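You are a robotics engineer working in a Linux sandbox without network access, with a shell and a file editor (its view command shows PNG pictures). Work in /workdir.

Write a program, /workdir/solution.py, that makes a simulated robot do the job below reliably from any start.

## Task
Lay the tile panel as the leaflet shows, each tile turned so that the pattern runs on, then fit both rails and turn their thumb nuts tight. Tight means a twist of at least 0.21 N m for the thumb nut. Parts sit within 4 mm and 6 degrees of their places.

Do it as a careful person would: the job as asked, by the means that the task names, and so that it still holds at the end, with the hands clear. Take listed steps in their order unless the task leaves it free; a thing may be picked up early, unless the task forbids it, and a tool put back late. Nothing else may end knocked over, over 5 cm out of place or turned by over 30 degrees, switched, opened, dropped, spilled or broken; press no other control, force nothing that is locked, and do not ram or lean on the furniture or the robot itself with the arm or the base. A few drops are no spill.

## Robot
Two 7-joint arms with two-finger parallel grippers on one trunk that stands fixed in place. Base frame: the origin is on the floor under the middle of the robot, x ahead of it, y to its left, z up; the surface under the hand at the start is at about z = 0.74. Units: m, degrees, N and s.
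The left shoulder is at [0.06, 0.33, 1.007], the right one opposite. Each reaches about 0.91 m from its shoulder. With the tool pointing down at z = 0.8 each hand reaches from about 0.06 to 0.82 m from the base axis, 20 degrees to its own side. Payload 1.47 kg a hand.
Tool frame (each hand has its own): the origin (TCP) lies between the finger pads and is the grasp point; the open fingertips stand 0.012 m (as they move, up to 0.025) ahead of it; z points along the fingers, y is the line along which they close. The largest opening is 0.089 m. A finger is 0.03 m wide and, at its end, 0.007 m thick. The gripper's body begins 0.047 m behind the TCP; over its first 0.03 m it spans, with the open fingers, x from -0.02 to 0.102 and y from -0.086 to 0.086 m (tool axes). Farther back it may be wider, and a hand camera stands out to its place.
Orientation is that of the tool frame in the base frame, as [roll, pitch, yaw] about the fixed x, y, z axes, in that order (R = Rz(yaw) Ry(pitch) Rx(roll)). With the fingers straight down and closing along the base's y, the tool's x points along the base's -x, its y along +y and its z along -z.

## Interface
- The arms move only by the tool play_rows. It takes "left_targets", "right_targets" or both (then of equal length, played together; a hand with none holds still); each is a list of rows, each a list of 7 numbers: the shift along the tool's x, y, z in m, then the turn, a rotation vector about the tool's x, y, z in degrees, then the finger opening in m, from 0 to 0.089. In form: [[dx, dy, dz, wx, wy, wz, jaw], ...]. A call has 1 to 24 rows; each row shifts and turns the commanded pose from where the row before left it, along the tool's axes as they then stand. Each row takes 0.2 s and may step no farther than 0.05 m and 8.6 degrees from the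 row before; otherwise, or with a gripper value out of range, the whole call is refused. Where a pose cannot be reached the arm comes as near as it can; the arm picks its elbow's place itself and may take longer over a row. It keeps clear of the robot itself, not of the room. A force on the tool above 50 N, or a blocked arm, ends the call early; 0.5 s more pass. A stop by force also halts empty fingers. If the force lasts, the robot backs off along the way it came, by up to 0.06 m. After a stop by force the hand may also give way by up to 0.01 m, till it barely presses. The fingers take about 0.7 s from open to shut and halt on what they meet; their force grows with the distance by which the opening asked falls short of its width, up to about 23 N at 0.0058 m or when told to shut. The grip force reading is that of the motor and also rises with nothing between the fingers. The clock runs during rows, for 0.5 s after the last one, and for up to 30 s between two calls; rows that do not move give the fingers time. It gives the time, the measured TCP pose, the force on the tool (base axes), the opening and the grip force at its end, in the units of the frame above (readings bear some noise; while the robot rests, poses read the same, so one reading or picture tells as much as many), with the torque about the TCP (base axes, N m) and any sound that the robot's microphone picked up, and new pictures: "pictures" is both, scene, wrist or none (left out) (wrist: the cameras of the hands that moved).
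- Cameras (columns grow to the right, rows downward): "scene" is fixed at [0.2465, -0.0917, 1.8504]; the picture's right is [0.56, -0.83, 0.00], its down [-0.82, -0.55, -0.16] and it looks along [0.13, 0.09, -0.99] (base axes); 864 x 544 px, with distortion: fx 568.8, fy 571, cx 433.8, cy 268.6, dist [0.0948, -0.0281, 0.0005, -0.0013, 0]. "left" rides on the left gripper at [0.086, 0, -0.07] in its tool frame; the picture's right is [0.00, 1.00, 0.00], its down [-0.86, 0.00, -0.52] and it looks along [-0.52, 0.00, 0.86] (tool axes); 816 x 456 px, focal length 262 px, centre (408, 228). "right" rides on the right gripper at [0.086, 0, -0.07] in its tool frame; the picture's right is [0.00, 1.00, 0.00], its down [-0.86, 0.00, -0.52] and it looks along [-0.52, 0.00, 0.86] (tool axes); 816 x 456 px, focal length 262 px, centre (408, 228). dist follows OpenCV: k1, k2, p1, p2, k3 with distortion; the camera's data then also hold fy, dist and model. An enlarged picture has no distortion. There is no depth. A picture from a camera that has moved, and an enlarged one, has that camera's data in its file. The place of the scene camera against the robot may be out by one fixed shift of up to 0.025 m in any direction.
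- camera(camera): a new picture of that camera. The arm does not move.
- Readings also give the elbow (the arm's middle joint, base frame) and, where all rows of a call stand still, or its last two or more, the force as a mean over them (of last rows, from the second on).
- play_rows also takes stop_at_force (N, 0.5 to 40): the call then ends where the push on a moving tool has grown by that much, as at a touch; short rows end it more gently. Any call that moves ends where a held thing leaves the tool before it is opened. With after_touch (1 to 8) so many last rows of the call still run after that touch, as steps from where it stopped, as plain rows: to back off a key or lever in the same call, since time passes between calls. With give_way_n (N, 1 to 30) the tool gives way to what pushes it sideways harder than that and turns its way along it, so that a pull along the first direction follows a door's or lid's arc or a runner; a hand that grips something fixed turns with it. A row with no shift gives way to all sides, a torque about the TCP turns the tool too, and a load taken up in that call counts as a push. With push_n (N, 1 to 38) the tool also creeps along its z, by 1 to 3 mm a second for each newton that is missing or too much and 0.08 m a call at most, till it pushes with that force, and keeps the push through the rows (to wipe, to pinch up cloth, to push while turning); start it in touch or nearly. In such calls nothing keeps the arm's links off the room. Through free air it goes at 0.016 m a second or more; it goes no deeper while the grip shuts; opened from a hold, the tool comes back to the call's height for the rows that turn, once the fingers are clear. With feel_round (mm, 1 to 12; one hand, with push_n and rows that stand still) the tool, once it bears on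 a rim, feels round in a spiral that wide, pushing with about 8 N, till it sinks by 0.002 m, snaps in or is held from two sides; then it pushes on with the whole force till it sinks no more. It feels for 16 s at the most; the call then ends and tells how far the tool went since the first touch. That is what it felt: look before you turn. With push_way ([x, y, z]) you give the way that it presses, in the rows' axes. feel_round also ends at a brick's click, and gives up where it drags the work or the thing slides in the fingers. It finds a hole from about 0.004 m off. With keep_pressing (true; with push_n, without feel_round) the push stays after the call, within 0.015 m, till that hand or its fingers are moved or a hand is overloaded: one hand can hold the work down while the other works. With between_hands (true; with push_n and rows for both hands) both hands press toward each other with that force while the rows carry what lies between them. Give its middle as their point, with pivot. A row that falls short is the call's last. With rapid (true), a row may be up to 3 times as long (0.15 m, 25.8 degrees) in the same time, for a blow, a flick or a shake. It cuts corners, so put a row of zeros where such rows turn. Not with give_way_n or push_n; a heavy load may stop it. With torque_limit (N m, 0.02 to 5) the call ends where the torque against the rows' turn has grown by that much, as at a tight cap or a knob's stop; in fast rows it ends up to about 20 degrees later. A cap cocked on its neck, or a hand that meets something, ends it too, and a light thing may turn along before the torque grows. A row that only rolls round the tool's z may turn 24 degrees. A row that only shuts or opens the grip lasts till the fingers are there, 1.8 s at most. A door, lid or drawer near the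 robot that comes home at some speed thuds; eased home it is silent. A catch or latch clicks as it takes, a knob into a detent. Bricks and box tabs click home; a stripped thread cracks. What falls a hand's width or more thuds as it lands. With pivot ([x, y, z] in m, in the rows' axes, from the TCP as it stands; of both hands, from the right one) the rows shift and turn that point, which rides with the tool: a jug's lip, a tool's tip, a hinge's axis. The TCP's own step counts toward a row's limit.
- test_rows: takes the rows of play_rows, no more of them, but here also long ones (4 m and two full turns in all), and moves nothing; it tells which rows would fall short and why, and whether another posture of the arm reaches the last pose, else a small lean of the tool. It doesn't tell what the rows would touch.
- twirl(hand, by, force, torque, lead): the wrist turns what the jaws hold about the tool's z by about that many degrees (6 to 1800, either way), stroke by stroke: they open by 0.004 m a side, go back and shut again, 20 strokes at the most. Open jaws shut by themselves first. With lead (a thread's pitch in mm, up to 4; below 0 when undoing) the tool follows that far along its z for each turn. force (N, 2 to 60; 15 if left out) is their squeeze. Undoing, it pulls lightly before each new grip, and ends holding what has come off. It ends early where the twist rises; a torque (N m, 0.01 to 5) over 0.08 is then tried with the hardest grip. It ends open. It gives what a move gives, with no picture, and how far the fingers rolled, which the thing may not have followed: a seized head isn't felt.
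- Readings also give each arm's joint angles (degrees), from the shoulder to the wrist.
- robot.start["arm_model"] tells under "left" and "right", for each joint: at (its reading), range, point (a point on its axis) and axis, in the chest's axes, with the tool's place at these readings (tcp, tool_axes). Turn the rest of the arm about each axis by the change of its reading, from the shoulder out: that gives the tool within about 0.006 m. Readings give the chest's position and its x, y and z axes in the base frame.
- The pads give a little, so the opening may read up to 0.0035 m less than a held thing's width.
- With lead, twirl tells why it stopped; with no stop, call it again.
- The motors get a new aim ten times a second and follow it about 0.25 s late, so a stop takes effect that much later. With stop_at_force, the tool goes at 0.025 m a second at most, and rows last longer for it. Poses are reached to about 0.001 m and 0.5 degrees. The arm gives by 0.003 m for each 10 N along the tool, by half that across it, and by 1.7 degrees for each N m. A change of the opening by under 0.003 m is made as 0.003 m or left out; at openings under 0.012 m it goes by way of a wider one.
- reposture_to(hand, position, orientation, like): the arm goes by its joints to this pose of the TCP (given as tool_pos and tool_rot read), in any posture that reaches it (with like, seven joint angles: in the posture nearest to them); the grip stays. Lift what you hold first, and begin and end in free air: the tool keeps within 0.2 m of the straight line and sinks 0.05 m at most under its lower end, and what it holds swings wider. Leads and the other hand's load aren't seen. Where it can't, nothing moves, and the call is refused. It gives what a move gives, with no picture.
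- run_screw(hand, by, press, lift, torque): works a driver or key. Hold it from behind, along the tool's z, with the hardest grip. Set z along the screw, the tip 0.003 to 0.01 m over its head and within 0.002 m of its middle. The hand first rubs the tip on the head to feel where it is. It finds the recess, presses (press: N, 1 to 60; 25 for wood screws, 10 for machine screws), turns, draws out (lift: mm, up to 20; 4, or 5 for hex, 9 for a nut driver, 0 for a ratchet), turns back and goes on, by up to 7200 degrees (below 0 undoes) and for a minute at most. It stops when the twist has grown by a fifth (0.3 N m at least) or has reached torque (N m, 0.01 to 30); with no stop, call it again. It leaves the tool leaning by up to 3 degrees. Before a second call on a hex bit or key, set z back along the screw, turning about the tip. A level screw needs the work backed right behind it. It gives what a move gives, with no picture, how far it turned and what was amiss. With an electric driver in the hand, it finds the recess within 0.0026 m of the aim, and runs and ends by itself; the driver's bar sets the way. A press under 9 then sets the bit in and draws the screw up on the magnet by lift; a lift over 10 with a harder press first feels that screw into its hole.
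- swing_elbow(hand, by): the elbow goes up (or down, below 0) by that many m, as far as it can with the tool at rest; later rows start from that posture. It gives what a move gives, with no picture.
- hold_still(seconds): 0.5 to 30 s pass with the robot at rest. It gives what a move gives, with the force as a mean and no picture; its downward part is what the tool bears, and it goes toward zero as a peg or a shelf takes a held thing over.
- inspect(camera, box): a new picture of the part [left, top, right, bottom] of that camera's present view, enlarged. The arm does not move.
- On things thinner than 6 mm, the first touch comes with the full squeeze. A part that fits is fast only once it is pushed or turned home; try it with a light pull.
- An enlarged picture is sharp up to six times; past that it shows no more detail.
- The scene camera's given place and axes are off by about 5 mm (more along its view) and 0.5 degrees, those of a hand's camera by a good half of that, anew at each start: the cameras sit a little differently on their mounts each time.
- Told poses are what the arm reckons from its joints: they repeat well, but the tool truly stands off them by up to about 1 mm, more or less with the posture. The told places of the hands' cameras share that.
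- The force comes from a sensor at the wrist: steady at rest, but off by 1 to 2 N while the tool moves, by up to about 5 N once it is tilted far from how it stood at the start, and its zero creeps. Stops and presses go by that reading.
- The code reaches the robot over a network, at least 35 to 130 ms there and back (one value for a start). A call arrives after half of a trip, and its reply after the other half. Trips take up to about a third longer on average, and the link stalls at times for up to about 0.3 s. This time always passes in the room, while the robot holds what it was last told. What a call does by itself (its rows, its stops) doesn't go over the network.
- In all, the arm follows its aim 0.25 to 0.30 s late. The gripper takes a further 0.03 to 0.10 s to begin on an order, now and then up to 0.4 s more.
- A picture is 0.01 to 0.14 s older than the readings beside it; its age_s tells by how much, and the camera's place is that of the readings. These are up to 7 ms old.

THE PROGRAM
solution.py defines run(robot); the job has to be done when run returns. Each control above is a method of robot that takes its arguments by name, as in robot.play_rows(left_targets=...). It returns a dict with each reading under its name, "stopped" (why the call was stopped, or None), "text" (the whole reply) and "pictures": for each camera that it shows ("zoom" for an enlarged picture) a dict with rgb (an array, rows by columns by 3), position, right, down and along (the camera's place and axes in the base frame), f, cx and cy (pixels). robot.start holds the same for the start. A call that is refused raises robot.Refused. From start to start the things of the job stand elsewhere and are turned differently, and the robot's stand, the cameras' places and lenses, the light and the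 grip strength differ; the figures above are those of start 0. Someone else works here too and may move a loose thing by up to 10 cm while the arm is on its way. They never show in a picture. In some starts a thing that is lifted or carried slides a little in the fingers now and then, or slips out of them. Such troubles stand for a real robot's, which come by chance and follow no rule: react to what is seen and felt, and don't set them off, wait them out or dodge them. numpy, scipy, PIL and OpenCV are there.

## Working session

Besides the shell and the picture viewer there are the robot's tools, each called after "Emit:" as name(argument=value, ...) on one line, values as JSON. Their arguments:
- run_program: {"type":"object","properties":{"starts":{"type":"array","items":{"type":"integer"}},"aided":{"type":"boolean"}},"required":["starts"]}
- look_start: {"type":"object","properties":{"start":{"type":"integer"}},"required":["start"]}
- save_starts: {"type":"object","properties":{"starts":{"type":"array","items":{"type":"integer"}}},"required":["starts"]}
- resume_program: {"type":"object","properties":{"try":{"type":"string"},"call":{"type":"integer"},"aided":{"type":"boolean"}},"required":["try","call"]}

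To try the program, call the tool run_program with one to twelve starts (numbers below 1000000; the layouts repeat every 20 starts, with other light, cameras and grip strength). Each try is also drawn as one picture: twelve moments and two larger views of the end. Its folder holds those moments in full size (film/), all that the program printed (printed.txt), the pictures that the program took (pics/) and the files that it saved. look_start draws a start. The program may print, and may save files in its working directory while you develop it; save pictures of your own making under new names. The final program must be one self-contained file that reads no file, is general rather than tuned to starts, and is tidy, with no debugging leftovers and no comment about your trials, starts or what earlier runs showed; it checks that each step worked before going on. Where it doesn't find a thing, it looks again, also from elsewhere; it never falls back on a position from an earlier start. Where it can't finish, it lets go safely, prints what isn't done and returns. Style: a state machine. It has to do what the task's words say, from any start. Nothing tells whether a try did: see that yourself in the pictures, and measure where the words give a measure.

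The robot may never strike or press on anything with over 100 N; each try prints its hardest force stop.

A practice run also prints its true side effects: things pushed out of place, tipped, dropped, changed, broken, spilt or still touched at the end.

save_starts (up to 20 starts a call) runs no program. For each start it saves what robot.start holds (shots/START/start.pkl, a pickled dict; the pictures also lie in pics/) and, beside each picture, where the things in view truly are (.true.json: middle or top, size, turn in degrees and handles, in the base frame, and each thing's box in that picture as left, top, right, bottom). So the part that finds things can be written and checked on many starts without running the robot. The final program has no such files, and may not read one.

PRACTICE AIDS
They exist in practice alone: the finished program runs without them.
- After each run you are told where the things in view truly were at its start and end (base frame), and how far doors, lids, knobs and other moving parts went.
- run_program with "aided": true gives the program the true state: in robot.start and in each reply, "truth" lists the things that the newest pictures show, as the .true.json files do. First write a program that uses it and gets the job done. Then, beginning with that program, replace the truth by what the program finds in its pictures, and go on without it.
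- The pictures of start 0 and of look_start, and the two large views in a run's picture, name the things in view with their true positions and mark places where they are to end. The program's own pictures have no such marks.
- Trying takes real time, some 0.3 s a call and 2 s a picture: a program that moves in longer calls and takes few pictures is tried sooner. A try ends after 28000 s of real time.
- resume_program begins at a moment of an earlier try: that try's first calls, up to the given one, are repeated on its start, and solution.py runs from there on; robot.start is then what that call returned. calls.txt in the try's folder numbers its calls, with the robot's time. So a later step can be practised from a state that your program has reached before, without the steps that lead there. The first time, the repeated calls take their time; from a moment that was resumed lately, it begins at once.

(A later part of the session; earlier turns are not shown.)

View /workdir/tmp/a.png

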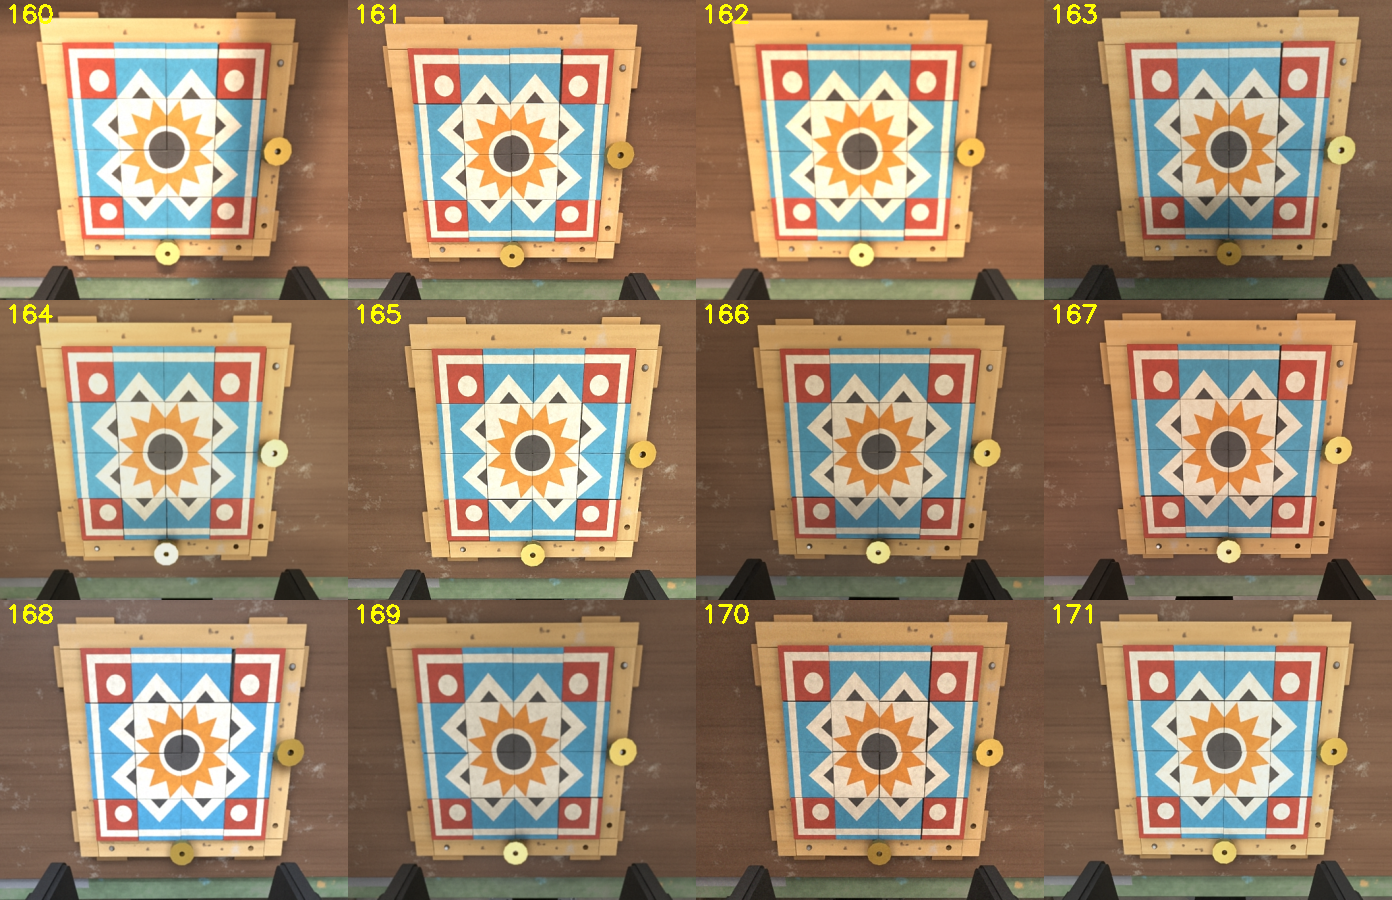

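```bash
cd /workdir && cat src/p9_job.py
```

```text
# ---------------------------------------------------------------- the state machine

class Job:
    """Each state is a method that does one step, checks it and returns the next state."""

    def __init__(self, robot):
        self.robot, self.bench = robot, Bench()
        self.arms = [Arm(robot, "left"), Arm(robot, "right")]
        self.arm, self.plan, self.held = self.arms[0], None, None
        self.setbacks, self.searches, self.peeks, self.rounds = 0, 0, 0, 0

    def run(self):
        state = self.calibrate
        while state is not None:
            try:
                state = state()
            except Exception as trouble:
                print(f"Setback in {state.__name__}: {trouble}")
                self.setbacks += 1
                state = self.recover if state != self.finish and self.setbacks < 80 else None
        undone = [place.name for place in self.bench.places if not place.done]
        print("Not done: " + "; ".join(undone) if undone else "The panel is laid and fastened.")

    def arms_in_turn(self):
        return sorted(self.arms, key=lambda arm: arm is not self.arm)

    def use(self, arm):
        for other in self.arms:
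            if other is not arm:
                other.park()
        self.arm = arm
        return arm

    def stand_at(self, arm, T):
        """Brings the open hand to T if it reaches there clear of the leaflet; tells whether."""
        blocks = leaflet_blocks(self.bench.leaflet)
        if not arm.reaches(T, raised(T, TRAVEL_Z)) or blocks and clearance(
                apply(T, hand_points(JAW_OPEN)), blocks) < 0.01:
            return False
        self.use(arm).travel(T, JAW_OPEN)
        return True

    def point_over(self, ways, height):
        """Brings shut fingers to a height over the start of the easiest way; gives its poses.

        A way is a cost followed by tool poses in the panel's frame.
        """
        for arm in self.arms_in_turn():
            options = [(cost, [arm.frame @ T for T in poses]) for cost, *poses in ways]
            options = [(cost + abs(arm.spin_to(poses[0])) / 10, poses) for cost, poses in options
                       if arm.reaches(*poses, raised(poses[0], min(arm.aim[2, 3], TRAVEL_Z)))]
            if options:
                break
        else:
            raise Setback("neither hand gets there")
        poses = min(options, key=lambda option: option[0])[1]
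        above = shifted(poses[0], height * UP)
        self.use(arm)
        if apart(arm.aim, above) > 0.11 or arm.aim[2, 3] > TRAVEL_Z:
            arm.travel(above, 0)
        else:
            arm.rise(above[2, 3])
            arm.move(above, jaw=0, spin=arm.spin_to(above))
            arm.grip(0)
        return poses

    def view(self, arm, target, headings, lean=16, distance=0.42, box=WIDE_BOX):
        """A picture of target from the first of the headings that the arm reaches, or None."""
        for share, heading in itertools.product((1, 0.85, 0.7), headings):
            if self.stand_at(arm, view_pose(target, heading, lean, share * distance)):
                return arm.picture(box)
        return None

    def look_at(self, arm, target, headings, distance, everywhere=False):
        pic = self.view(arm, target, headings, distance=distance)
        if pic is not None:
            self.bench.see_all(arm, pic, everywhere)

    def look_again(self, arm, T):
        """Looks at the surroundings of a pose after something has happened there."""
        x, y, _ = np.abs(apply(inv(arm.frame), T[:3, 3]))
        if max(x, y) > PLATE:
            self.look_at(arm, [*T[:2, 3], arm.frame[2, 3]], [90 * arm.sign, 0], 0.36)
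        if y < PLATE + 0.1:
            self.inspect(arm)

    # ---- finding things

    def calibrate(self):
        """Each arm finds the frame, feels its height and fits its camera's seat to it."""
        for arm in self.arms:
            if arm.frame is not None:
                continue
            for x, y in ((0.48, 0.04), (0.4, 0.2), (0.56, -0.12), (0.4, -0.12), (0.56, 0.2)):
                pic = self.view(arm, [x, y * arm.sign + 0.02, TABLE_Z], [0])
                frame = None if pic is None else find_frame(pic)
                if frame is not None:
                    break
            else:
                print("The tile frame was not found.")
                return self.finish
            arm.gain, pics = white_balance(pic, frame), [pic]
            for heading, x, y, distance in ((0, 0, 0.1, 0.3), (90, 0, 0.04, 0.3),
                                            (180, 0, 0.04, 0.3), (-90, 0, 0.04, 0.3),
                                            (-90, 0.03, -0.04, 0.2), (0, -0.06, 0.03, 0.2),
                                            (90, -0.03, 0.04, 0.2)):
                pics.append(self.view(arm, apply(frame, [x, y * arm.sign, 0]), [heading * arm.sign],
                                      12 if distance > 0.25 else 0, distance, [60, 0, 756, 389]))
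            pics = [pic for pic in pics if pic is not None]
            above = pose(frame[:3, 3] + (tip_reach(0) + 0.03) * UP, hand_axes(0))
            arm.travel(above, 0)
            if not arm.feel(shifted(above, -0.05 * UP), step=2.5 * MM):
                raise Setback("the fingers did not meet the plate")
            frame[2, 3] = arm.tool[2, 3] - tip_reach(0)
            arm.move(above)
            frame, agree, seat = fit_pose(
                pics, lambda eye: FRAME_EDGES, frame, np.array([10, 7, 5, 3, 2, 1.2, 0.8]) * MM,
                lift=0.01 * MM, lean=0.02, mount=(5 * MM, 1.0))
            if agree < 0.6:
                raise Setback("the views of the frame don't agree")
            arm.frame, arm.mount = pose(frame[:3, 3], rz(yaw_of(frame))), seat
            if self.bench.leaflet is None:
                pic = self.view(arm, apply(frame, [0.2, 0, 0]), [0], 45, 0.42, None)
                self.bench.leaflet = None if pic is None else find_leaflet(pic, arm.frame)
        return self.survey

    def survey(self):
        for arm in self.arms_in_turn():
            self.look_at(arm, apply(arm.frame, [0, 0.34 * arm.sign, 0]), [90 * arm.sign, 0], 0.42)
        return self.choose

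    def search(self):
        """Looks from further places for a part that is missing or can't be taken."""
        spots = [(x, y * side) for y, x, side in grid((0.13, 0.38, 0.58), (-0.1, 0.13), (1, -1))]
        if self.searches >= 2 * len(spots):
            return self.finish
        x, y = spots[self.searches % len(spots)]
        arm = self.arms[int(y < 0)]
        headings = [0, 90 * arm.sign][::1 if self.searches < len(spots) else -1]
        self.searches += 1
        if self.searches == len(spots):
            self.bench.dismissed = []
        self.look_at(arm, apply(arm.frame, [x, y, 0]), headings, 0.33, self.bench.places[17].done)
        return self.choose

    def view_frame(self, arm):
        """A picture from above the frame, and the frame's pose as that picture has it."""
        pic = self.view(arm, apply(arm.frame, [0, 0.01 * arm.sign, 0]), [0], 16, 0.3)
        if pic is None:
            raise Setback("the frame can't be seen from above")
        railed = any(p.kind == "rail" and p.tries for p in self.bench.places)
        edges = BAR_EDGES if railed else np.vstack([BAR_EDGES, PLATE_EDGES])
        frame, agree, _ = fit_pose([pic], lambda eye: edges, arm.frame,
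                                   np.array([4, 2.5, 1.5, 1]) * MM, lift=0.3 * MM, lean=0.05)
        return pic, frame if agree > 0.5 else arm.frame

    def inspect(self, arm):
        """Looks down on the frame and notes what lies in each place."""
        pic, frame = self.view_frame(arm)
        hidden, tiles = [], [p for p in self.bench.places[:16] if p.tries]
        for place in [] if self.bench.places[17].done else tiles:
            T = place.pose if place.seen is None else place.seen
            T = frame @ pose([*T[:2, 3], TILE_H], rz(yaw_of(T)))
            T = fit_tile(pic, place.kind, T, level=True)
            before, place.seen = place.seen, None if T is None else inv(frame) @ T
            if not place.holds_part(0.024, 10):
                place.seen = None
                if place.done:
                    hidden.append((place, before))
        self.bench.see_all(arm, pic)
        for place, before in hidden:
            if not any(p.kind == place.kind and apart(p.pose, frame @ before) < 0.04
                       and p.pose[2, 3] < frame[2, 3] + TILE_H + 6 * MM for p in self.bench.loose):
                place.seen = before
        for place in tiles:
            place.done = place.done and place.holds_part(3.3 * MM, 4.5)

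    # ---- taking a part

    def next_place(self):
        return next((place for place in self.bench.places if not place.done), None)

    def plan_for(self, parts, place=None):
        """The best way to bring one of the parts to a place, or else to a spot aside."""
        bench, pairs = self.bench, list(itertools.product(self.arms, parts))
        fit = place and best_plan(plan for arm, part in pairs if not part.fallen
                                  for plan in bench.plans_to_fit(arm, part, place))
        if fit is not None and fit.cost < 40:
            return fit
        aside = best_plan(plan for arm, part in pairs for plan in (
            bench.plans_to_stand_up if part.fallen else bench.plans_to_set_aside)(arm, part))
        if aside is not None and aside.cost < 40:
            return aside
        drag = best_plan(plan for arm, part in pairs for plan in bench.plans_to_drag(arm, part))
        return min(filter(None, (fit, aside, drag)), key=lambda plan: plan.cost, default=None)

    def choose(self):
        """Decides what comes next: clearing the way, then the first place that isn't done."""
        bench, place = self.bench, self.next_place()
        self.rounds += 1
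        if place is None:
            return self.review
        if place.tries > 8 or self.rounds > 80:
            return self.finish
        blocking = bench.in_the_way(self.arm)
        wanted = [p for p in bench.loose if p.kind == place.kind and place.seen is None]
        usable = len(blocking) == 1 and blocking[0] in wanted
        self.plan = self.plan_for(blocking, place if usable else None)
        if self.plan is None and blocking and self.peeks < 2:
            return self.peek
        if self.plan is None and place.seen is not None:
            return {"rail": self.press_rail, "nut": self.check_nut}.get(place.kind,
                                                                        self.adjust_tile)
        self.plan = self.plan or self.plan_for(wanted, place)
        if self.plan is None and self.searches >= 8:
            self.plan = self.plan_for([p for p in bench.loose if p.leaning])
        if self.plan is None:
            return self.search
        unsure = self.plan.part.kind == "nut" and not self.plan.part.examined
        return self.examine_nut if unsure else self.approach

    def peek(self):
        """Takes a closer look at a part that is in the way and seems to offer no grip."""
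        part = self.bench.in_the_way(self.arm)[0]
        arm = self.arms[int(part.pose[1, 3] < 0)]
        headings = [90 * arm.sign, 0, -90 * arm.sign][self.peeks:]
        self.peeks += 1
        self.look_at(arm, part.pose[:3, 3], headings, 0.24)
        return self.choose

    def examine_nut(self):
        """Looks at a nut from several sides, till two of the views tell how it lies."""
        arm, part, pics = self.plan.arm, self.plan.part, []
        near = apply(part.pose, NUT_MIDDLE)
        for above, heading in grid((-16, 15), (0, 90, -90, 180, 45, -45, -135, 135)):
            T = view_pose(near, heading * arm.sign, 0, 0.2, above)
            if len(pics) < 4 and self.stand_at(arm, T):
                pics.append(arm.close_up(near, 0.035))
                for other in pics[:-1]:
                    T = find_nut([other, pics[-1]], near)
                    if T is not None:
                        part.pose, part.examined = T, True
                        return self.choose
        self.bench.loose.remove(part)
        self.bench.dismissed.append(part.pose)
        raise Setback("no nut is where one seemed to be")

    def approach(self):
        """Hovers over the part and looks again, since it may have been moved."""
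        plan = self.plan
        arm, part = self.use(plan.arm), plan.part
        arm.travel(plan.hover, plan.opening if part.kind != "rail" else 0.06)
        before = part.pose
        if part.kind in COLOURS:
            self.bench.see_tiles(arm, arm.close_up(before[:3, 3], 0.085))
            part = next((p for p in self.bench.loose if p is not part and p.kind == part.kind
                         and apart(p.pose, before) < 0.025), None)
            T = None if part is None else part.pose
        elif part.kind == "rail":
            pic = arm.close_up(apply(before, grid([-0.1, 0.1], [0], [0])), 0.02)
            T = fit_lying_rail([pic, wood_view(pic)], before, arm.frame, (2.0, 4.0))
        else:
            T = fit_nut(arm.close_up(before[:3, 3], 0.03), before, (3, 2, 1.5, 1.4),
                        lift=0.5 * MM, lean=2.0)
        if T is None and plan.dragged:
            return self.drag
        if T is None:
            raise Setback("the part is no longer where it was")
        part.pose, plan.part = T, part
        stayed = apart(T, before) < 0.012 and turn_between(T, before) < 12
        if stayed and plan.dragged and abs(T[2, 3] - before[2, 3]) < 4 * MM:
            return self.drag
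        if stayed and not plan.dragged:
            plan.opening, room = self.bench.room_for(arm, part, plan.grip)
            plan.way = self.bench.low_way(arm, plan)
            if room > -MM and arm.could_play([plan.take, *plan.way, plan.put]):
                return self.grasp
        self.bench.mishaps.append(plan.take)
        return self.choose

    def drag(self):
        """Slides the part along under the shut fingertips, then looks where it now lies."""
        plan, arm = self.plan, self.arm
        shift = (plan.goal - plan.part.pose)[:3, 3] * [1, 1, 0]
        arm.move(backed(plan.take, 0.012), jaw=0)
        arm.grip(0)
        if not arm.feel(backed(plan.take, -8 * MM), 3.0):
            raise Setback("the fingers did not meet the part")
        end = shifted(arm.aim, shift + 5 * MM * unit(shift))
        arm.play(path(arm.aim, end, step=4 * MM), push_n=3)
        self.bench.mishaps.append(plan.take)
        plan.part.pose = plan.goal
        self.look_again(arm, plan.goal)
        return self.choose

    def grasp(self):
        plan, arm = self.plan, self.arm
        arm.move(backed(plan.take, 0.022), jaw=plan.opening)
        if arm.feel(plan.take) and np.linalg.norm((arm.tool - plan.take)[:3, 3]) > 2 * MM:
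            raise Setback("a finger came down on something")
        arm.grip(0)
        if not arm.holds(SIZES[plan.part.kind][1]):
            raise Setback(f"the fingers shut at {arm.width / MM:.1f} mm")
        self.bench.loose.remove(plan.part)
        self.held = plan.part
        return self.carry

    def carry(self):
        """Carries the part to above its goal, low, and slowly once it nears the fixed frame."""
        plan, arm = self.plan, self.arm
        points = apply(inv(plan.grip), part_points(plan.part.kind))
        free = list(itertools.takewhile(
            lambda T: np.abs(apply(inv(arm.frame) @ T, points)[:, :2]).max(1).min() > PLATE + 0.015,
            plan.way[1:]))
        arm.move(plan.way[0], step=0.012)
        if arm.play(free) and arm.play(plan.way[1 + len(free):], stop_at_force=3 * TOUCH):
            arm.play(plan.way[-1:])
        arm.arrived()
        if not arm.holds(SIZES[plan.part.kind][1]):
            raise Setback("the part slipped out of the fingers")
        if plan.place is None:
            return self.set_aside
        return {"rail": self.fit_rail, "nut": self.start_nut}.get(plan.part.kind, self.lay_tile)

    def measure_grip(self):
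        """Sees how the part now sits in the fingers."""
        plan, arm = self.plan, self.arm
        T = arm.tool @ inv(plan.grip)
        if plan.part.kind == "rail":
            pic = arm.close_up(apply(T, grid([-0.1, 0.1], [0], [0])), 0.015)
            T = fit_rail([pic, wood_view(pic)], T, (4, 2.5, 1.5, 1, 0.6), lean=(0.3, 5.0))
        elif plan.part.kind == "nut":
            T = fit_nut(arm.close_up(T[:3, 3], 0.025), T, (3, 2, 1.2, 0.8), lift=2 * MM, lean=5.0)
        else:
            T = fit_tile(arm.close_up(T[:3, 3], 0.045), plan.part.kind, T)
        if T is None:
            raise Setback("the part doesn't sit in the fingers as it should")
        tipped = tilt_of(inv(T) @ arm.tool @ inv(plan.grip))
        plan.grip = inv(T) @ arm.tool
        if tipped > 10 or not arm.reaches(plan.put):
            raise Setback("the part has tipped in the fingers")

    def let_go(self, side=3 * MM):
        arm = self.arm
        arm.grip(arm.width + 2 * side)
        self.held = None
        arm.move(shifted(backed(arm.aim, 0.015), 0.015 * UP), step=0.015)

    def succeed(self, place):
        place.done, self.searches, self.peeks, self.rounds = True, 0, 0, 0
        self.bench.mishaps, self.bench.dismissed = [], []
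        return self.choose

    def set_aside(self):
        plan, arm = self.plan, self.arm
        arm.move(shifted(plan.put, 0.012 * UP), step=0.02)
        arm.feel(shifted(plan.put, -3 * MM * UP))
        self.bench.loose.append(Part(plan.part.kind, plan.goal))
        self.let_go(6 * MM)
        self.bench.mishaps = []
        self.look_at(arm, plan.goal[:3, 3], [0, 90 * arm.sign], 0.3)
        self.look_again(arm, plan.part.pose)
        return self.choose

    # ---- tiles

    def lay_tile(self):
        """Sets the tile down a finger's room short of its place and pushes it home."""
        plan, arm, place = self.plan, self.arm, self.plan.place
        self.measure_grip()
        toward = arm.frame[:3, 1 - plan.gap]
        last = place is self.bench.places[15]
        put = shifted(plan.put, -0.6 * MM * toward) if last else plan.put
        height = (BAR_H + 1.5 * MM if last else 3 * MM) * UP
        aside = shifted(put, height - 4 * MM * toward)
        arm.move(pose([*aside[:2, 3], arm.aim[2, 3]], aside[:3, :3]),
                 shifted(aside, (TILE_H + 4 * MM) * UP - height), step=0.02)
        if arm.feel(aside):
            raise Setback("the tile came down on something")
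        for closer in (0, 3 * MM):
            if arm.feel(shifted(put, height + closer * toward), step=2 * MM):
                arm.move(shifted(arm.aim, -0.5 * MM * toward))
            arm.feel(shifted(arm.aim, -height - MM * UP), step=2.5 * MM)
            if arm.tool[2, 3] - put[2, 3] < 2.5 * MM:
                break
            arm.move(raised(arm.aim, put[2, 3] + height[2]))
        else:
            raise Setback("the tile does not reach the plate")
        place.tries, place.pushes = place.tries + 1, 0
        place.seen = inv(arm.frame) @ plan.goal
        self.let_go()
        self.push_tile(place, plan.gap)
        place.seen = place.pose
        return self.check_tile

    def push_tile(self, place, axis):
        """Pushes a tile along one of the panel's axes with the back of the shut fingers."""
        along, across = np.eye(3)[axis], np.eye(3)[1 - axis]
        corners = apply(place.seen, grid([-TILE / 2, TILE / 2], [-TILE / 2, TILE / 2], [0]))
        behind = corners[:, axis].min() - FINGER - 3.5 * MM
        blocks, ways = self.bench.blocks(self.arm), []
        for side, heading in itertools.product((0, -5, 5, -10, 10), (0, 180)):
            end = pose(place.pose[:3, 3] - (TILE / 2 + FINGER) * along + side * MM * across
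                       + (tip_reach(0) - 12.5 * MM) * UP, hand_axes(heading + 90 * (1 - axis)))
            start = shifted(end, (behind - end[axis, 3]) * along)
            if clearance(apply(self.arm.frame @ start, hand_points(0)), blocks) > MM:
                ways.append((abs(side), start, end))
        if not ways:
            return
        start, end = self.point_over(ways, 0.03)
        arm = self.arm
        arm.move(shifted(start, 0.016 * UP))
        if arm.feel(start):
            raise Setback("the fingers came down on something beside the tile")
        arm.feel(end, step=3 * MM)
        clear = shifted(arm.aim, -3 * MM * arm.frame[:3, axis])
        arm.move(clear, shifted(clear, 0.04 * UP))

    def check_tile(self):
        self.inspect(self.arm)
        return self.choose

    def adjust_tile(self):
        """Accepts a tile that lies well; pushes one that lies short or askew."""
        place = self.next_place()
        corners = apply(place.seen, grid([-TILE / 2, TILE / 2], [-TILE / 2, TILE / 2], [0]))
        short = place.pose[:2, 3] - TILE / 2 - corners[:, :2].min(0)
        if short.max() < 1.3 * MM or place.pushes >= 3 and place.holds_part(3 * MM, 4):
            return self.succeed(place)
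        place.pushes += 1
        if place.pushes > 5:
            self.bench.loose.append(Part(place.kind, self.arm.frame @ place.seen))
            place.seen = None
            return self.choose
        self.push_tile(place, int(np.argmax(short)))
        place.seen = place.pose
        return self.check_tile

    # ---- rails and nuts

    def lower_over_stud(self, tip, down):
        """Lowers the held part from the stud's tip, and feels round if it comes to bear on it."""
        arm, over = self.arm, shifted(tip, 4 * MM * UP)
        arm.move(pose([*over[:2, 3], arm.aim[2, 3]], over[:3, :3]), over)
        if arm.feel(down, 3.0, 2 * MM) and arm.tool[2, 3] > tip[2, 3] - 4 * MM:
            arm.play([arm.aim] * 2, push_n=3, feel_round=3)
        if arm.tool[2, 3] > tip[2, 3] - 4 * MM:
            raise Setback("the part doesn't go over its stud")
        self.plan.place.tries += 1
        self.plan.place.seen, self.plan.place.pushes = inv(arm.frame) @ self.plan.goal, 0

    def press_on(self, T, headings):
        """Presses lightly on a face that belongs at T in the panel; gives how much higher it is."""
        top, = self.point_over([(0, T @ pose(tip_reach(0) * UP, hand_axes(heading)))
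                                for heading in headings], 0.025)
        self.arm.feel(shifted(top, -4 * MM * UP), 6.0)
        height = self.arm.tool[2, 3] - top[2, 3]
        self.arm.move(shifted(top, 0.025 * UP))
        return height

    def fit_rail(self):
        """Brings the rail down over its posts as far as the fingers clear the tiles."""
        plan, arm = self.plan, self.arm
        self.measure_grip()
        lowest = apply(plan.put, hand_points(RAIL_W))[:, 2].min() - arm.frame[2, 3]
        self.lower_over_stud(shifted(plan.put, STUD_H * UP),
                             shifted(plan.put, (TILE_H + 0.7 * MM - lowest) * UP))
        self.let_go()
        return self.press_rail

    def press_rail(self):
        """Presses the rail down on both sides of the stud and checks that it lies flat."""
        place = self.next_place()
        heights = [self.press_on(place.pose @ pose([x, 0, 0]), (0, 180)) for x in (0.05, -0.05)]
        self.inspect(self.arm)
        if max(np.abs(heights)) < 1.5 * MM:
            place.seen = place.pose
            return self.succeed(place)
        place.pushes += 1
        if place.pushes < 2:
            return self.press_rail
        place.seen = None
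        raise Setback("the rail does not lie flat on its posts")

    def start_nut(self):
        """Sets the nut on its stud and turns it down."""
        plan, arm = self.plan, self.arm
        self.measure_grip()
        if np.linalg.norm(inv(plan.grip)[:2, 3]) > 2.5 * MM or tilt_of(plan.put @ pose(R=FLIP)) > 5:
            raise Setback("the nut sits askew in the fingers")
        self.lower_over_stud(shifted(plan.put, (STUD_H - RAIL_H) * UP), plan.put)
        self.held = None
        arm.twirl((arm.tool[2, 3] - plan.put[2, 3] + 1.5 * MM) / NUT_LEAD)
        return self.check_nut

    def nut_twist(self):
        """Grips the nut and leans on it a little at a time; gives the twist that it stood."""
        arm, free = self.arm, self.arm.twist
        arm.grip(0)
        twists = [free - arm.twist]
        while len(twists) < 30 and twists[-1] < NUT_AIM:
            arm.play([arm.aim @ pose(R=rz(0.6 if twists[-1] > 0.05 else 1.2))])
            twists.append(free - arm.twist)
        return max(twists)

    def check_nut(self):
        """Feels the nut's height and tries its twist; turns it on or takes it off if they fail."""
        place = self.next_place()
        height = self.press_on(place.pose, range(0, 360, 30))
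        arm, seated = self.arm, self.arm.frame @ place.pose
        if height < -3 * MM:
            place.seen = None
            raise Setback("the nut is not on its stud")
        arm.grip(NUT_FLATS + 0.012)
        grip = seated[:3, 3] + (tip_reach(NUT_FLATS) + height - 9 * MM) * UP
        arm.feel(pose(grip, arm.aim[:3, :3]))
        down, margin = height < 1.3 * MM, (0.05, 0.03, 0.01)[place.pushes]
        tight = down and self.nut_twist() >= NUT_TIGHT + margin
        if tight or down and place.pushes == 2:
            if not tight:
                print(f"Not proven: that {place.name} is tight; it is down, but the fingers slip.")
            self.let_go(6 * MM)
            return self.succeed(place)
        if place.pushes < 2:
            place.pushes += 1
            arm.twirl((max(height, 0) + 1.5 * MM) / NUT_LEAD)
            return self.check_nut
        arm.twirl(-(STUD_H - RAIL_H - height) / NUT_LEAD)
        arm.grip(0)
        place.seen, self.held = None, Part("nut", seated)
        raise Setback("the nut does not run down its thread")

    # ---- setbacks and the end

    def put_down(self, arm, part):
        """Lowers the held part onto a free spot or, if the arm can't get there, where it is."""
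        arm.rise(TABLE_Z + 0.1, 0.015)
        spot = self.bench.free_spot(arm, part)
        for heading in (0, 180) if part.kind == "rail" else (90 * arm.sign, 0):
            above = pose([*spot[:2], arm.aim[2, 3]], hand_axes(heading))
            way = path(arm.aim, above, arm.spin_to(above), 0.03) if arm.reaches(above) else []
            if way and above[2, 3] > TABLE_Z + 0.08 and arm.could_play(way):
                arm.play(way + way[-1:])
                break
        arm.feel(shifted(arm.aim, (TABLE_Z + 0.015 - arm.aim[2, 3]) * UP))

    def recover(self):
        """Puts down what the hand may hold, then looks again where the setback was."""
        arm, held, where = self.arm, self.held, self.arm.tool
        arm.aim, self.held = arm.tool, None
        if self.plan is not None:
            self.bench.mishaps += [self.plan.take, self.plan.put]
        self.plan = None
        if held is not None and arm.jaw == 0:
            arm.grip(0)
            if arm.width > 8 * MM:
                self.put_down(arm, held)
        last = arm.tool
        if arm.jaw == 0 and arm.width > 5 * MM:
            arm.grip(min(JAW_OPEN, arm.width + 0.012))
        arm.play(path(arm.aim, backed(arm.aim, 0.02), step=0.01))
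        arm.rise(TRAVEL_Z, 0.02)
        if self.setbacks >= 60:
            return self.finish
        if any(other.frame is None for other in self.arms):
            return self.calibrate
        for T in [last, where] if apart(last, where) > 0.05 else [last]:
            self.look_again(arm, T)
        return self.choose

    def review(self):
        """Looks over the finished panel and names tiles and nuts that it misses in their places."""
        pic, frame = self.view_frame(self.arm)
        nuts = list(nut_candidates(pic, frame[2, 3] + RAIL_H + NUT_H, []))
        for place in (place for place in self.bench.places if place.kind != "rail"):
            T = frame @ place.pose
            if place.kind == "nut":
                seen = [pose(p, T[:3, :3]) for p in nuts]
                seen.append(fit_nut(pic, T, (3, 2, 1.5, 1.4), **LEVEL))
            else:
                seen = [fit_tile(pic, place.kind, T, level=True)]
            if not any(U is not None and apart(U, T) < 4 * MM and turn_between(U, T) < 6
                       for U in seen):
                print(f"Not confirmed by the last look: {place.name}.")
        return self.finish

    def finish(self):
        for arm in self.arms_in_turn():
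            arm.park()
        return None


def run(robot):
    Job(robot).run()
```

```bash
cd /workdir && ls runs/033_start168 runs/033_start168/film && cat runs/033_start168/printed.txt && sed -n 905,1146p runs/033_start168/calls.txt | cut -c1-170
```

```text
runs/033_start168:
calls.txt
film
film.png
pics
printed.txt
solution.py

runs/033_start168/film:
00_0s.png
01_53s.png
02_119s.png
03_197s.png
04_325s.png
05_503s.png
06_768s.png
07_950s.png
08_1171s.png
09_1497s.png
10_2112s.png
11_2636s.png
Setback in approach: the part is no longer where it was
Setback in check_nut: the nut does not run down its thread
Setback in examine_nut: no nut is where one seemed to be
Setback in examine_nut: no nut is where one seemed to be
The panel is laid and fastened.
905 1407.0 s inspect
906 1408.3 s play_rows
907 1410.7 s reposture_to
908 1411.9 s play_rows
909 1412.0 s inspect
910 1413.8 s play_rows
911 1416.2 s reposture_to
912 1417.4 s play_rows
913 1417.5 s inspect
914 1417.7 s test_rows
915 1418.7 s play_rows
916 1420.5 s play_rows
917 1421.9 s play_rows
918 1422.9 s play_rows
919 1425.3 s play_rows
920 1427.8 s play_rows
921 1428.7 s play_rows
922 1428.7 s inspect
923 1430.2 s play_rows
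924 1431.6 s play_rows
925 1435.1 s play_rows
926 1497.0 s twirl
927 1556.2 s twirl
928 1597.8 s twirl
929 1598.8 s play_rows
930 1600.0 s play_rows
931 1601.0 s play_rows
932 1603.4 s play_rows
933 1604.4 s play_rows
934 1605.8 s play_rows
935 1608.2 s play_rows
936 1609.4 s play_rows
937 1610.2 s play_rows
938 1611.1 s play_rows
939 1611.9 s play_rows
940 1612.7 s play_rows
941 1613.6 s play_rows
942 1614.4 s play_rows
943 1615.2 s play_rows
944 1616.0 s play_rows
945 1616.8 s play_rows
946 1617.7 s play_rows
947 1618.5 s play_rows
948 1619.3 s play_rows
949 1620.1 s play_rows
950 1620.9 s play_rows
951 1621.7 s play_rows
952 1622.5 s play_rows
953 1623.3 s play_rows
954 1624.2 s play_rows
955 1625.0 s play_rows
956 1625.8 s play_rows
957 1626.6 s play_rows
958 1627.4 s play_rows
959 1628.2 s play_rows
960 1629.0 s play_rows
961 1629.8 s play_rows
962 1630.6 s play_rows
963 1631.4 s play_rows
964 1632.2 s play_rows
965 1633.0 s play_rows
966 1634.2 s play_rows
967 1635.6 s play_rows
968 1637.0 s play_rows
969 1639.6 s reposture_to
970 1641.0 s play_rows
971 1643.7 s reposture_to
972 1645.7 s play_rows
973 1645.8 s inspect
974 1647.0 s play_rows
975 1649.5 s reposture_to
976 1650.7 s play_rows
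977 1650.8 s inspect
978 1652.4 s play_rows
979 1654.8 s reposture_to
980 1656.0 s play_rows
981 1656.1 s inspect
982 1656.4 s test_rows
983 1657.4 s play_rows
984 1659.2 s play_rows
985 1660.4 s play_rows
986 1661.6 s play_rows
987 1662.8 s play_rows
988 1673.0 s play_rows
989 1673.8 s play_rows
990 1673.9 s inspect
991 1675.3 s play_rows
992 1676.9 s play_rows
993 1680.6 s play_rows
994 1744.0 s twirl
995 1809.5 s twirl
996 1835.7 s twirl
997 1836.8 s play_rows
998 1838.0 s play_rows
999 1839.0 s play_rows
1000 1841.3 s play_rows
1001 1842.3 s play_rows
1002 1843.7 s play_rows
1003 1846.1 s play_rows
1004 1910.2 s twirl
1005 1985.8 s twirl
1006 1986.9 s play_rows
1007 1988.1 s play_rows
1008 1989.1 s play_rows
1009 1991.4 s play_rows
1010 1992.4 s play_rows
1011 1993.8 s play_rows
1012 1996.0 s play_rows
1013 2028.9 s twirl
1014 2030.0 s play_rows
1015 2031.2 s play_rows
1016 2032.2 s play_rows
1017 2034.5 s play_rows
1018 2035.5 s play_rows
1019 2036.9 s play_rows
1020 2039.1 s play_rows
1021 2112.3 s twirl
1022 2185.9 s twirl
1023 2229.8 s twirl
1024 2230.8 s play_rows
1025 2231.8 s play_rows
1026 2233.0 s play_rows
1027 2233.1 s test_rows
1028 2235.5 s play_rows
1029 2239.3 s play_rows
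1030 2240.5 s play_rows
1031 2241.7 s play_rows
1032 2243.5 s play_rows
1033 2245.0 s reposture_to
1034 2246.4 s play_rows
1035 2246.5 s inspect
1036 2249.8 s reposture_to
1037 2250.8 s play_rows
1038 2250.8 s inspect
1039 2252.3 s reposture_to
1040 2253.3 s play_rows
1041 2253.4 s inspect
1042 2285.9 s reposture_to
1043 2286.9 s play_rows
1044 2289.4 s reposture_to
1045 2290.6 s play_rows
1046 2290.7 s inspect
1047 2291.9 s play_rows
1048 2294.4 s reposture_to
1049 2295.6 s play_rows
1050 2295.7 s inspect
1051 2297.1 s play_rows
1052 2301.2 s reposture_to
1053 2302.4 s play_rows
1054 2302.4 s inspect
1055 2304.1 s play_rows
1056 2306.7 s reposture_to
1057 2307.8 s play_rows
1058 2307.9 s inspect
1059 2309.8 s play_rows
1060 2311.1 s play_rows
1061 2315.5 s reposture_to
1062 2316.5 s play_rows
1063 2316.6 s inspect
1064 2323.5 s reposture_to
1065 2325.5 s play_rows
1066 2325.6 s inspect
1067 2326.8 s play_rows
1068 2329.3 s reposture_to
1069 2330.6 s play_rows
1070 2330.6 s inspect
1071 2331.9 s play_rows
1072 2336.0 s reposture_to
1073 2337.2 s play_rows
1074 2337.3 s inspect
1075 2338.6 s play_rows
1076 2341.2 s reposture_to
1077 2342.4 s play_rows
1078 2342.5 s inspect
1079 2344.0 s play_rows
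1080 2345.2 s play_rows
1081 2349.9 s reposture_to
1082 2350.9 s play_rows
1083 2351.0 s inspect
1084 2354.7 s reposture_to
1085 2355.7 s play_rows
1086 2358.6 s reposture_to
1087 2360.6 s play_rows
1088 2360.6 s inspect
1089 2361.9 s play_rows
1090 2364.3 s reposture_to
1091 2365.6 s play_rows
1092 2365.6 s inspect
1093 2367.2 s play_rows
1094 2369.6 s reposture_to
1095 2370.8 s play_rows
1096 2370.9 s inspect
1097 2371.2 s test_rows
1098 2372.2 s play_rows
1099 2374.0 s play_rows
1100 2375.4 s play_rows
1101 2376.4 s play_rows
1102 2377.4 s play_rows
1103 2385.3 s play_rows
1104 2386.1 s play_rows
1105 2386.2 s inspect
1106 2387.6 s play_rows
1107 2389.2 s play_rows
1108 2393.2 s play_rows
1109 2453.9 s twirl
1110 2528.2 s twirl
1111 2557.6 s twirl
1112 2558.6 s play_rows
1113 2559.8 s play_rows
1114 2560.8 s play_rows
1115 2563.2 s play_rows
1116 2564.2 s play_rows
1117 2565.7 s play_rows
1118 2568.1 s play_rows
1119 2603.5 s twirl
1120 2604.6 s play_rows
1121 2605.8 s play_rows
1122 2606.8 s play_rows
1123 2609.1 s play_rows
1124 2610.1 s play_rows
1125 2611.5 s play_rows
1126 2613.9 s play_rows
1127 2615.2 s play_rows
1128 2615.9 s play_rows
1129 2616.8 s play_rows
1130 2617.6 s play_rows
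1131 2618.3 s play_rows
1132 2619.2 s play_rows
1133 2619.9 s play_rows
1134 2620.8 s play_rows
1135 2621.6 s play_rows
1136 2622.4 s play_rows
1137 2623.2 s play_rows
1138 2624.0 s play_rows
1139 2625.2 s play_rows
1140 2626.6 s play_rows
1141 2627.8 s play_rows
1142 2630.1 s reposture_to
1143 2631.5 s play_rows
1144 2631.6 s inspect
1145 2634.7 s reposture_to
1146 2635.7 s play_rows
```

```bash
cd /workdir && cat src/p6_arm.py && cat src/p1_geom.py | head -70
```

```text
# ---------------------------------------------------------------- the arms

WIDE_BOX = [130, 0, 686, 310]         # the part of a hand camera's view that is free of fingers
TRAVEL_Z = TABLE_Z + 0.16
WRIST = 0.3                           # from the TCP back to the wrist
TOUCH = 4.0                           # N


class Setback(Exception):
    """A step did not work out; the job lets go safely, looks again and goes on."""


def path(A, B, spin=None, step=0.04):
    """Poses on the straight way from A to B; spin is the turn about the vertical to take."""
    spin = 0.0 if spin is None else spin
    rest = logr(A[:3, :3].T @ rz(-spin) @ B[:3, :3])
    shift = B[:3, 3] - A[:3, 3]
    n = int(np.ceil(max(np.linalg.norm(shift) / step, 1e-6,
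                        (abs(spin) + np.degrees(np.linalg.norm(rest))) / 8)))
    return [pose(A[:3, 3] + t * shift, rz(t * spin) @ A[:3, :3] @ rotv(t * rest))
            for t in np.arange(1, n + 1) / n]


def backed(T, distance):
    """A tool pose drawn back along its fingers."""
    return shifted(T, -distance * T[:3, 2])


def raised(T, z):
    return shifted(T, max(0.0, z - T[2, 3]) * UP)


def view_pose(target, heading, lean, distance, above=15.0):
    """The tool pose that shows target so many degrees above the middle of the picture."""
    R = hand_axes(heading, lean)
    sight = R @ ry(above) @ CAMERA_MOUNT[:3, 2]
    return pose(np.asarray(target) - distance * sight - R @ CAMERA_MOUNT[:3, 3], R)


class Arm:
    """One arm with its gripper and its camera."""

    def __init__(self, robot, side):
        self.robot, self.side, self.sign = robot, side, 1 if side == "left" else -1
        model = robot.start["arm_model"][side]
        chest = pose(robot.start["chest position"], np.array(robot.start["chest axes"]).T)
        self.zero, self.limits = np.radians(model["at"]), np.radians(model["range"])
        self.points = apply(chest, model["point"])
        self.axes = np.array(model["axis"]) @ chest[:3, :3].T
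        self.home = chest @ pose(model["tcp"], np.array(model["tool_axes"]).T)
        self.mount, self.gain, self.frame = CAMERA_MOUNT, 1.0, None
        self.jaw, self.parked = JAW_OPEN, False
        self.read(robot.start)
        self.aim = self.tool

    def read(self, reply):
        turn = Rotation.from_euler("xyz", reply[self.side + "_tool_rot"], degrees=True)
        self.tool = pose(reply[self.side + "_tool_pos"], turn.as_matrix())
        self.joints = np.radians(reply[self.side + "_joint angles"])
        self.force = np.array(reply[self.side + "_wrist_force"])
        self.twist = np.dot(reply[self.side + "_torque"], self.tool[:3, 2])
        self.width = reply[self.side + "_grip_width"]
        self.stopped = reply.get("stopped")

    def forward(self, q):
        """The tool's pose and the Jacobian at the joint angles q (radians)."""
        T, axes, points = np.eye(4), [], []
        for axis, point, angle in zip(self.axes, self.points, q - self.zero):
            axes.append(T[:3, :3] @ axis)
            points.append(apply(T, point))
            R = rotv(axis * angle)
            T = T @ pose(point - R @ point, R)
        T = T @ self.home
        return T, np.vstack([np.cross(axes, T[:3, 3] - np.array(points)).T, np.array(axes).T])

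    def posture(self, T):
        """Joint angles, elbow up, that reach T clear of the other shoulder; or else None."""
        if apart(backed(T, WRIST), pose(self.points[0] * [1, -1, 1])) < 0.165:
            return None
        out = T[:3, 3] - self.points[0]
        q = np.array([np.arctan2(out[1], out[0]) * self.axes[0][2], 0.2, 0, 1.5, 0, 1.3, 0])
        at, J = self.forward(q)
        x = at[:3, :3].T @ T[:3, 0]
        q[6] = np.arctan2(x[1], x[0]) * np.sign(J[3:, 6] @ at[:3, 2])
        for _ in range(40):
            at, J = self.forward(q)
            error = np.r_[T[:3, 3] - at[:3, 3], 0.3 * logr(T[:3, :3] @ at[:3, :3].T), -0.02 * q[2]]
            J = np.vstack([J[:3], 0.3 * J[3:], 0.02 * np.eye(7)[2]])
            step = np.linalg.solve(J.T @ J + 1e-4 * np.eye(7), J.T @ error)
            q += step * min(1, 0.4 / max(1e-9, np.abs(step).max()))
            q[6] = wrap(q[6], 2 * np.pi)
            q[:6] = np.clip(q[:6], self.limits[:6, 0] + 0.06, self.limits[:6, 1] - 0.06)
            if np.abs(step).max() < 2e-3:
                break
        inside = self.limits[6, 0] + 0.15 < q[6] < self.limits[6, 1] - 0.15
        return q if inside and q[3] > 0.4 and np.linalg.norm(error[:6]) < MM else None

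    def reaches(self, *poses):
        return all(self.posture(T) is not None for T in poses)

    def spin_to(self, T):
        """The turn about the vertical that leads to T without passing the wrist's end stop."""
        q = self.posture(T)
        if q is None:
            raise Setback(f"the {self.side} arm can't reach that pose")
        by_joints = np.degrees(self.forward(self.joints)[1][5] @ (q - self.joints))
        return by_joints + wrap(yaw_of(T @ inv(self.aim)) - by_joints)

    def rows(self, poses):
        steps = [inv(A) @ B for A, B in zip([self.aim] + poses, poses)]
        return {self.side + "_targets": [
            [*map(float, D[:3, 3]), *map(float, np.degrees(logr(D[:3, :3]))), self.jaw]
            for D in steps]}

    def could_play(self, poses):
        """Asks the robot whether the arm, as it now stands, would follow the poses."""
        some = [poses[i] for i in np.unique(np.linspace(0, len(poses) - 1, 24).astype(int))]
        return "fall short" not in self.robot.test_rows(**self.rows(some))["text"]

    def play(self, poses, **options):
        """Plays the poses as rows; tells whether they ran to their end."""
        self.parked = False
        for first in range(0, len(poses), 24):
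            part = [self.aim] + poses[first:first + 24]
            self.read(self.robot.play_rows(**self.rows(part[1:]), **options))
            self.aim = part[-1]
            if self.stopped or "push_n" in options:
                self.aim = pose(self.tool[:3, 3], part[0][:3, :3])
                if turn_between(self.aim, self.tool) > 1.5:
                    self.aim = self.tool
            if self.stopped:
                return False
        return True

    def arrived(self):
        off, turned = self.tool[:3, 3] - self.aim[:3, 3], turn_between(self.tool, self.aim)
        if np.linalg.norm(off) > 1.2 * MM or turned > 0.6:
            self.aim = self.tool
        if self.stopped or np.linalg.norm(off) > 6 * MM or turned > 4:
            raise Setback(f"the {self.side} arm did not arrive: {self.stopped or 'it fell short'}")

    def move(self, *targets, jaw=None, spin=None, step=0.04):
        """Goes through free air by way of the targets, and comes to rest."""
        self.jaw = self.jaw if jaw is None else float(jaw)
        poses = [self.aim]
        for T in targets:
            poses += path(poses[-1], T, spin, step) + [T]
        self.play(poses[1:])
        self.arrived()

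    def rise(self, z, step=0.04):
        """Lifts the tool to z; an arm that is folded too far for that also goes outward."""
        away = unit((self.tool[:3, 3] - self.points[0]) * [1, 1, 0])
        for out in (0, 0.04, 0.04):
            if self.tool[2, 3] < z - 8 * MM:
                T = shifted(raised(self.aim, z), out * away)
                self.play(path(self.aim, T, step=step) + [T])
                self.aim = self.tool

    def feel(self, T, force=TOUCH, step=4 * MM):
        """Goes slowly toward T; tells whether something stopped the hand on the way."""
        return not self.play(path(self.aim, T, step=step), stop_at_force=force)

    def grip(self, jaw):
        self.jaw = float(jaw)
        self.play([self.aim, self.aim])

    def twirl(self, turns):
        """Turns a nut on, or off if turns is negative, till it is tight or has come off."""
        way = float(np.sign(turns))
        options = dict(lead=way * NUT_LEAD / MM, **(dict(torque=NUT_AIM) if way > 0 else {}))
        for _ in range(6):
            reply = self.robot.twirl(hand=self.side, by=360 * way * min(way * turns, 3), **options)
            self.read(reply)
            turns -= way * abs(reply["fingers rolled"]) / 360
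            if self.stopped or way * turns < 0.25:
                break
        self.aim, self.jaw = self.tool, 0 if self.width < NUT_FLATS + 3 * MM else self.width

    def holds(self, width):
        return self.jaw == 0 and width - 5 * MM < self.width < width + 3 * MM

    def travel(self, T, jaw=None):
        """Goes to T by way of a height that clears everything on the table."""
        high = raised(T, TRAVEL_Z)
        q = self.posture(high)
        if q is None:
            raise Setback(f"the {self.side} arm can't reach that pose")
        self.rise(TRAVEL_Z)
        self.read(self.robot.reposture_to(
            hand=self.side, position=high[:3, 3].tolist(), like=np.degrees(q).tolist(),
            orientation=Rotation.from_matrix(T[:3, :3]).as_euler("xyz", degrees=True).tolist()))
        self.aim = high
        self.move(T, jaw=jaw)

    def park(self):
        if not self.parked:
            self.travel(pose([0.3, 0.55 * self.sign, TABLE_Z + 0.3], hand_axes(0)), JAW_OPEN)
            self.parked = True

    def picture(self, box=None):
        if box is None:
            shot = self.robot.camera(camera=self.side)["pictures"][self.side]
        else:
            shot = self.robot.inspect(camera=self.side, box=box)["pictures"]["zoom"]
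        return Picture(shot, self.tool, self.mount, self.width, self.gain)

    def close_up(self, points, margin):
        """An enlarged picture of the points, with a margin (metres) round them."""
        view = self.robot.start["pictures"][self.side]
        size = np.array(np.shape(view["rgb"])[1::-1])
        seen = apply(inv(self.tool @ self.mount), np.atleast_2d(points))
        uv = view["f"] * seen[:, :2] / seen[:, 2:] + [view["cx"], view["cy"]]
        spare = view["f"] * margin / seen[:, 2:]
        low, high = (uv - spare).min(0), (uv + spare).max(0)
        half = size * np.clip(((high - low) / size).max(), 1 / 6, 1) / 2
        middle = np.clip((low + high) / 2, half, size - half)
        return self.picture([int(v) for v in np.r_[middle - half, middle + half]])
"""Lays the tile panel row by row, fits both rails and turns both thumb nuts tight.

Lengths are in metres and angles in degrees unless a name says otherwise.  A pose is a
4 x 4 matrix.  The panel's frame has its origin on the plate, in the middle of the tile
field, x toward the far fixed rail and y toward the left one.  Every loose part has its
origin in the middle of its top face, with z out of that face.
"""
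import copy
import itertools
from dataclasses import dataclass

import cv2
import numpy as np
from scipy.spatial.transform import Rotation

MM = 0.001
TABLE_Z = 0.74
BOARD_H, PLATE_H = 12 * MM, 12 * MM
BOARD_HALF = (0.165, 0.42)
FIELD = 101.5 * MM                    # half the width of the tile field
BAR_W, BAR_H = 22 * MM, 10 * MM       # the fixed rails and the corner block
PLATE = FIELD + BAR_W
POST_LINE, PIN_AT = 112.7 * MM, 85 * MM
STUD_H, PIN_H = 22 * MM, 13 * MM
TILE, TILE_H = 50 * MM, 16 * MM
RAIL_L, RAIL_W, RAIL_H, RAIL_BORE = 202 * MM, 21 * MM, 10 * MM, 3.5 * MM
NUT_R, NUT_DISC, NUT_H, NUT_BOSS, NUT_BORE = 14 * MM, 11 * MM, 19 * MM, 8 * MM, 3.2 * MM
NUT_FLATS = 27 * MM
NUT_LEAD = 1 * MM
NUT_AIM, NUT_TIGHT = 0.3, 0.21        # N m: what a nut is turned to, and what counts as tight
LEAFLET_HALF = (0.21, 0.21)           # half its width, and its height; it leans by 45 degrees
JAW_OPEN = 0.089
FINGER = 13.3 * MM                    # a finger's thickness behind its thin end
COLOURS = ("red", "blue", "orange")


# ---------------------------------------------------------------- geometry

def rotv(v):
    return cv2.Rodrigues(np.asarray(v, float).reshape(3, 1))[0]


def logr(R):
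    return Rotation.from_matrix(R).as_rotvec()


def rz(deg):
    return rotv([0, 0, np.radians(deg)])


def ry(deg):
    return rotv([0, np.radians(deg), 0])


def pose(p=(0, 0, 0), R=None):
    T = np.eye(4)
    T[:3, 3] = p
    if R is not None:
        T[:3, :3] = R
    return T


def inv(T):
    return pose(-T[:3, :3].T @ T[:3, 3], T[:3, :3].T)


def apply(T, P):
    return np.asarray(P, float) @ T[:3, :3].T + T[:3, 3]
```

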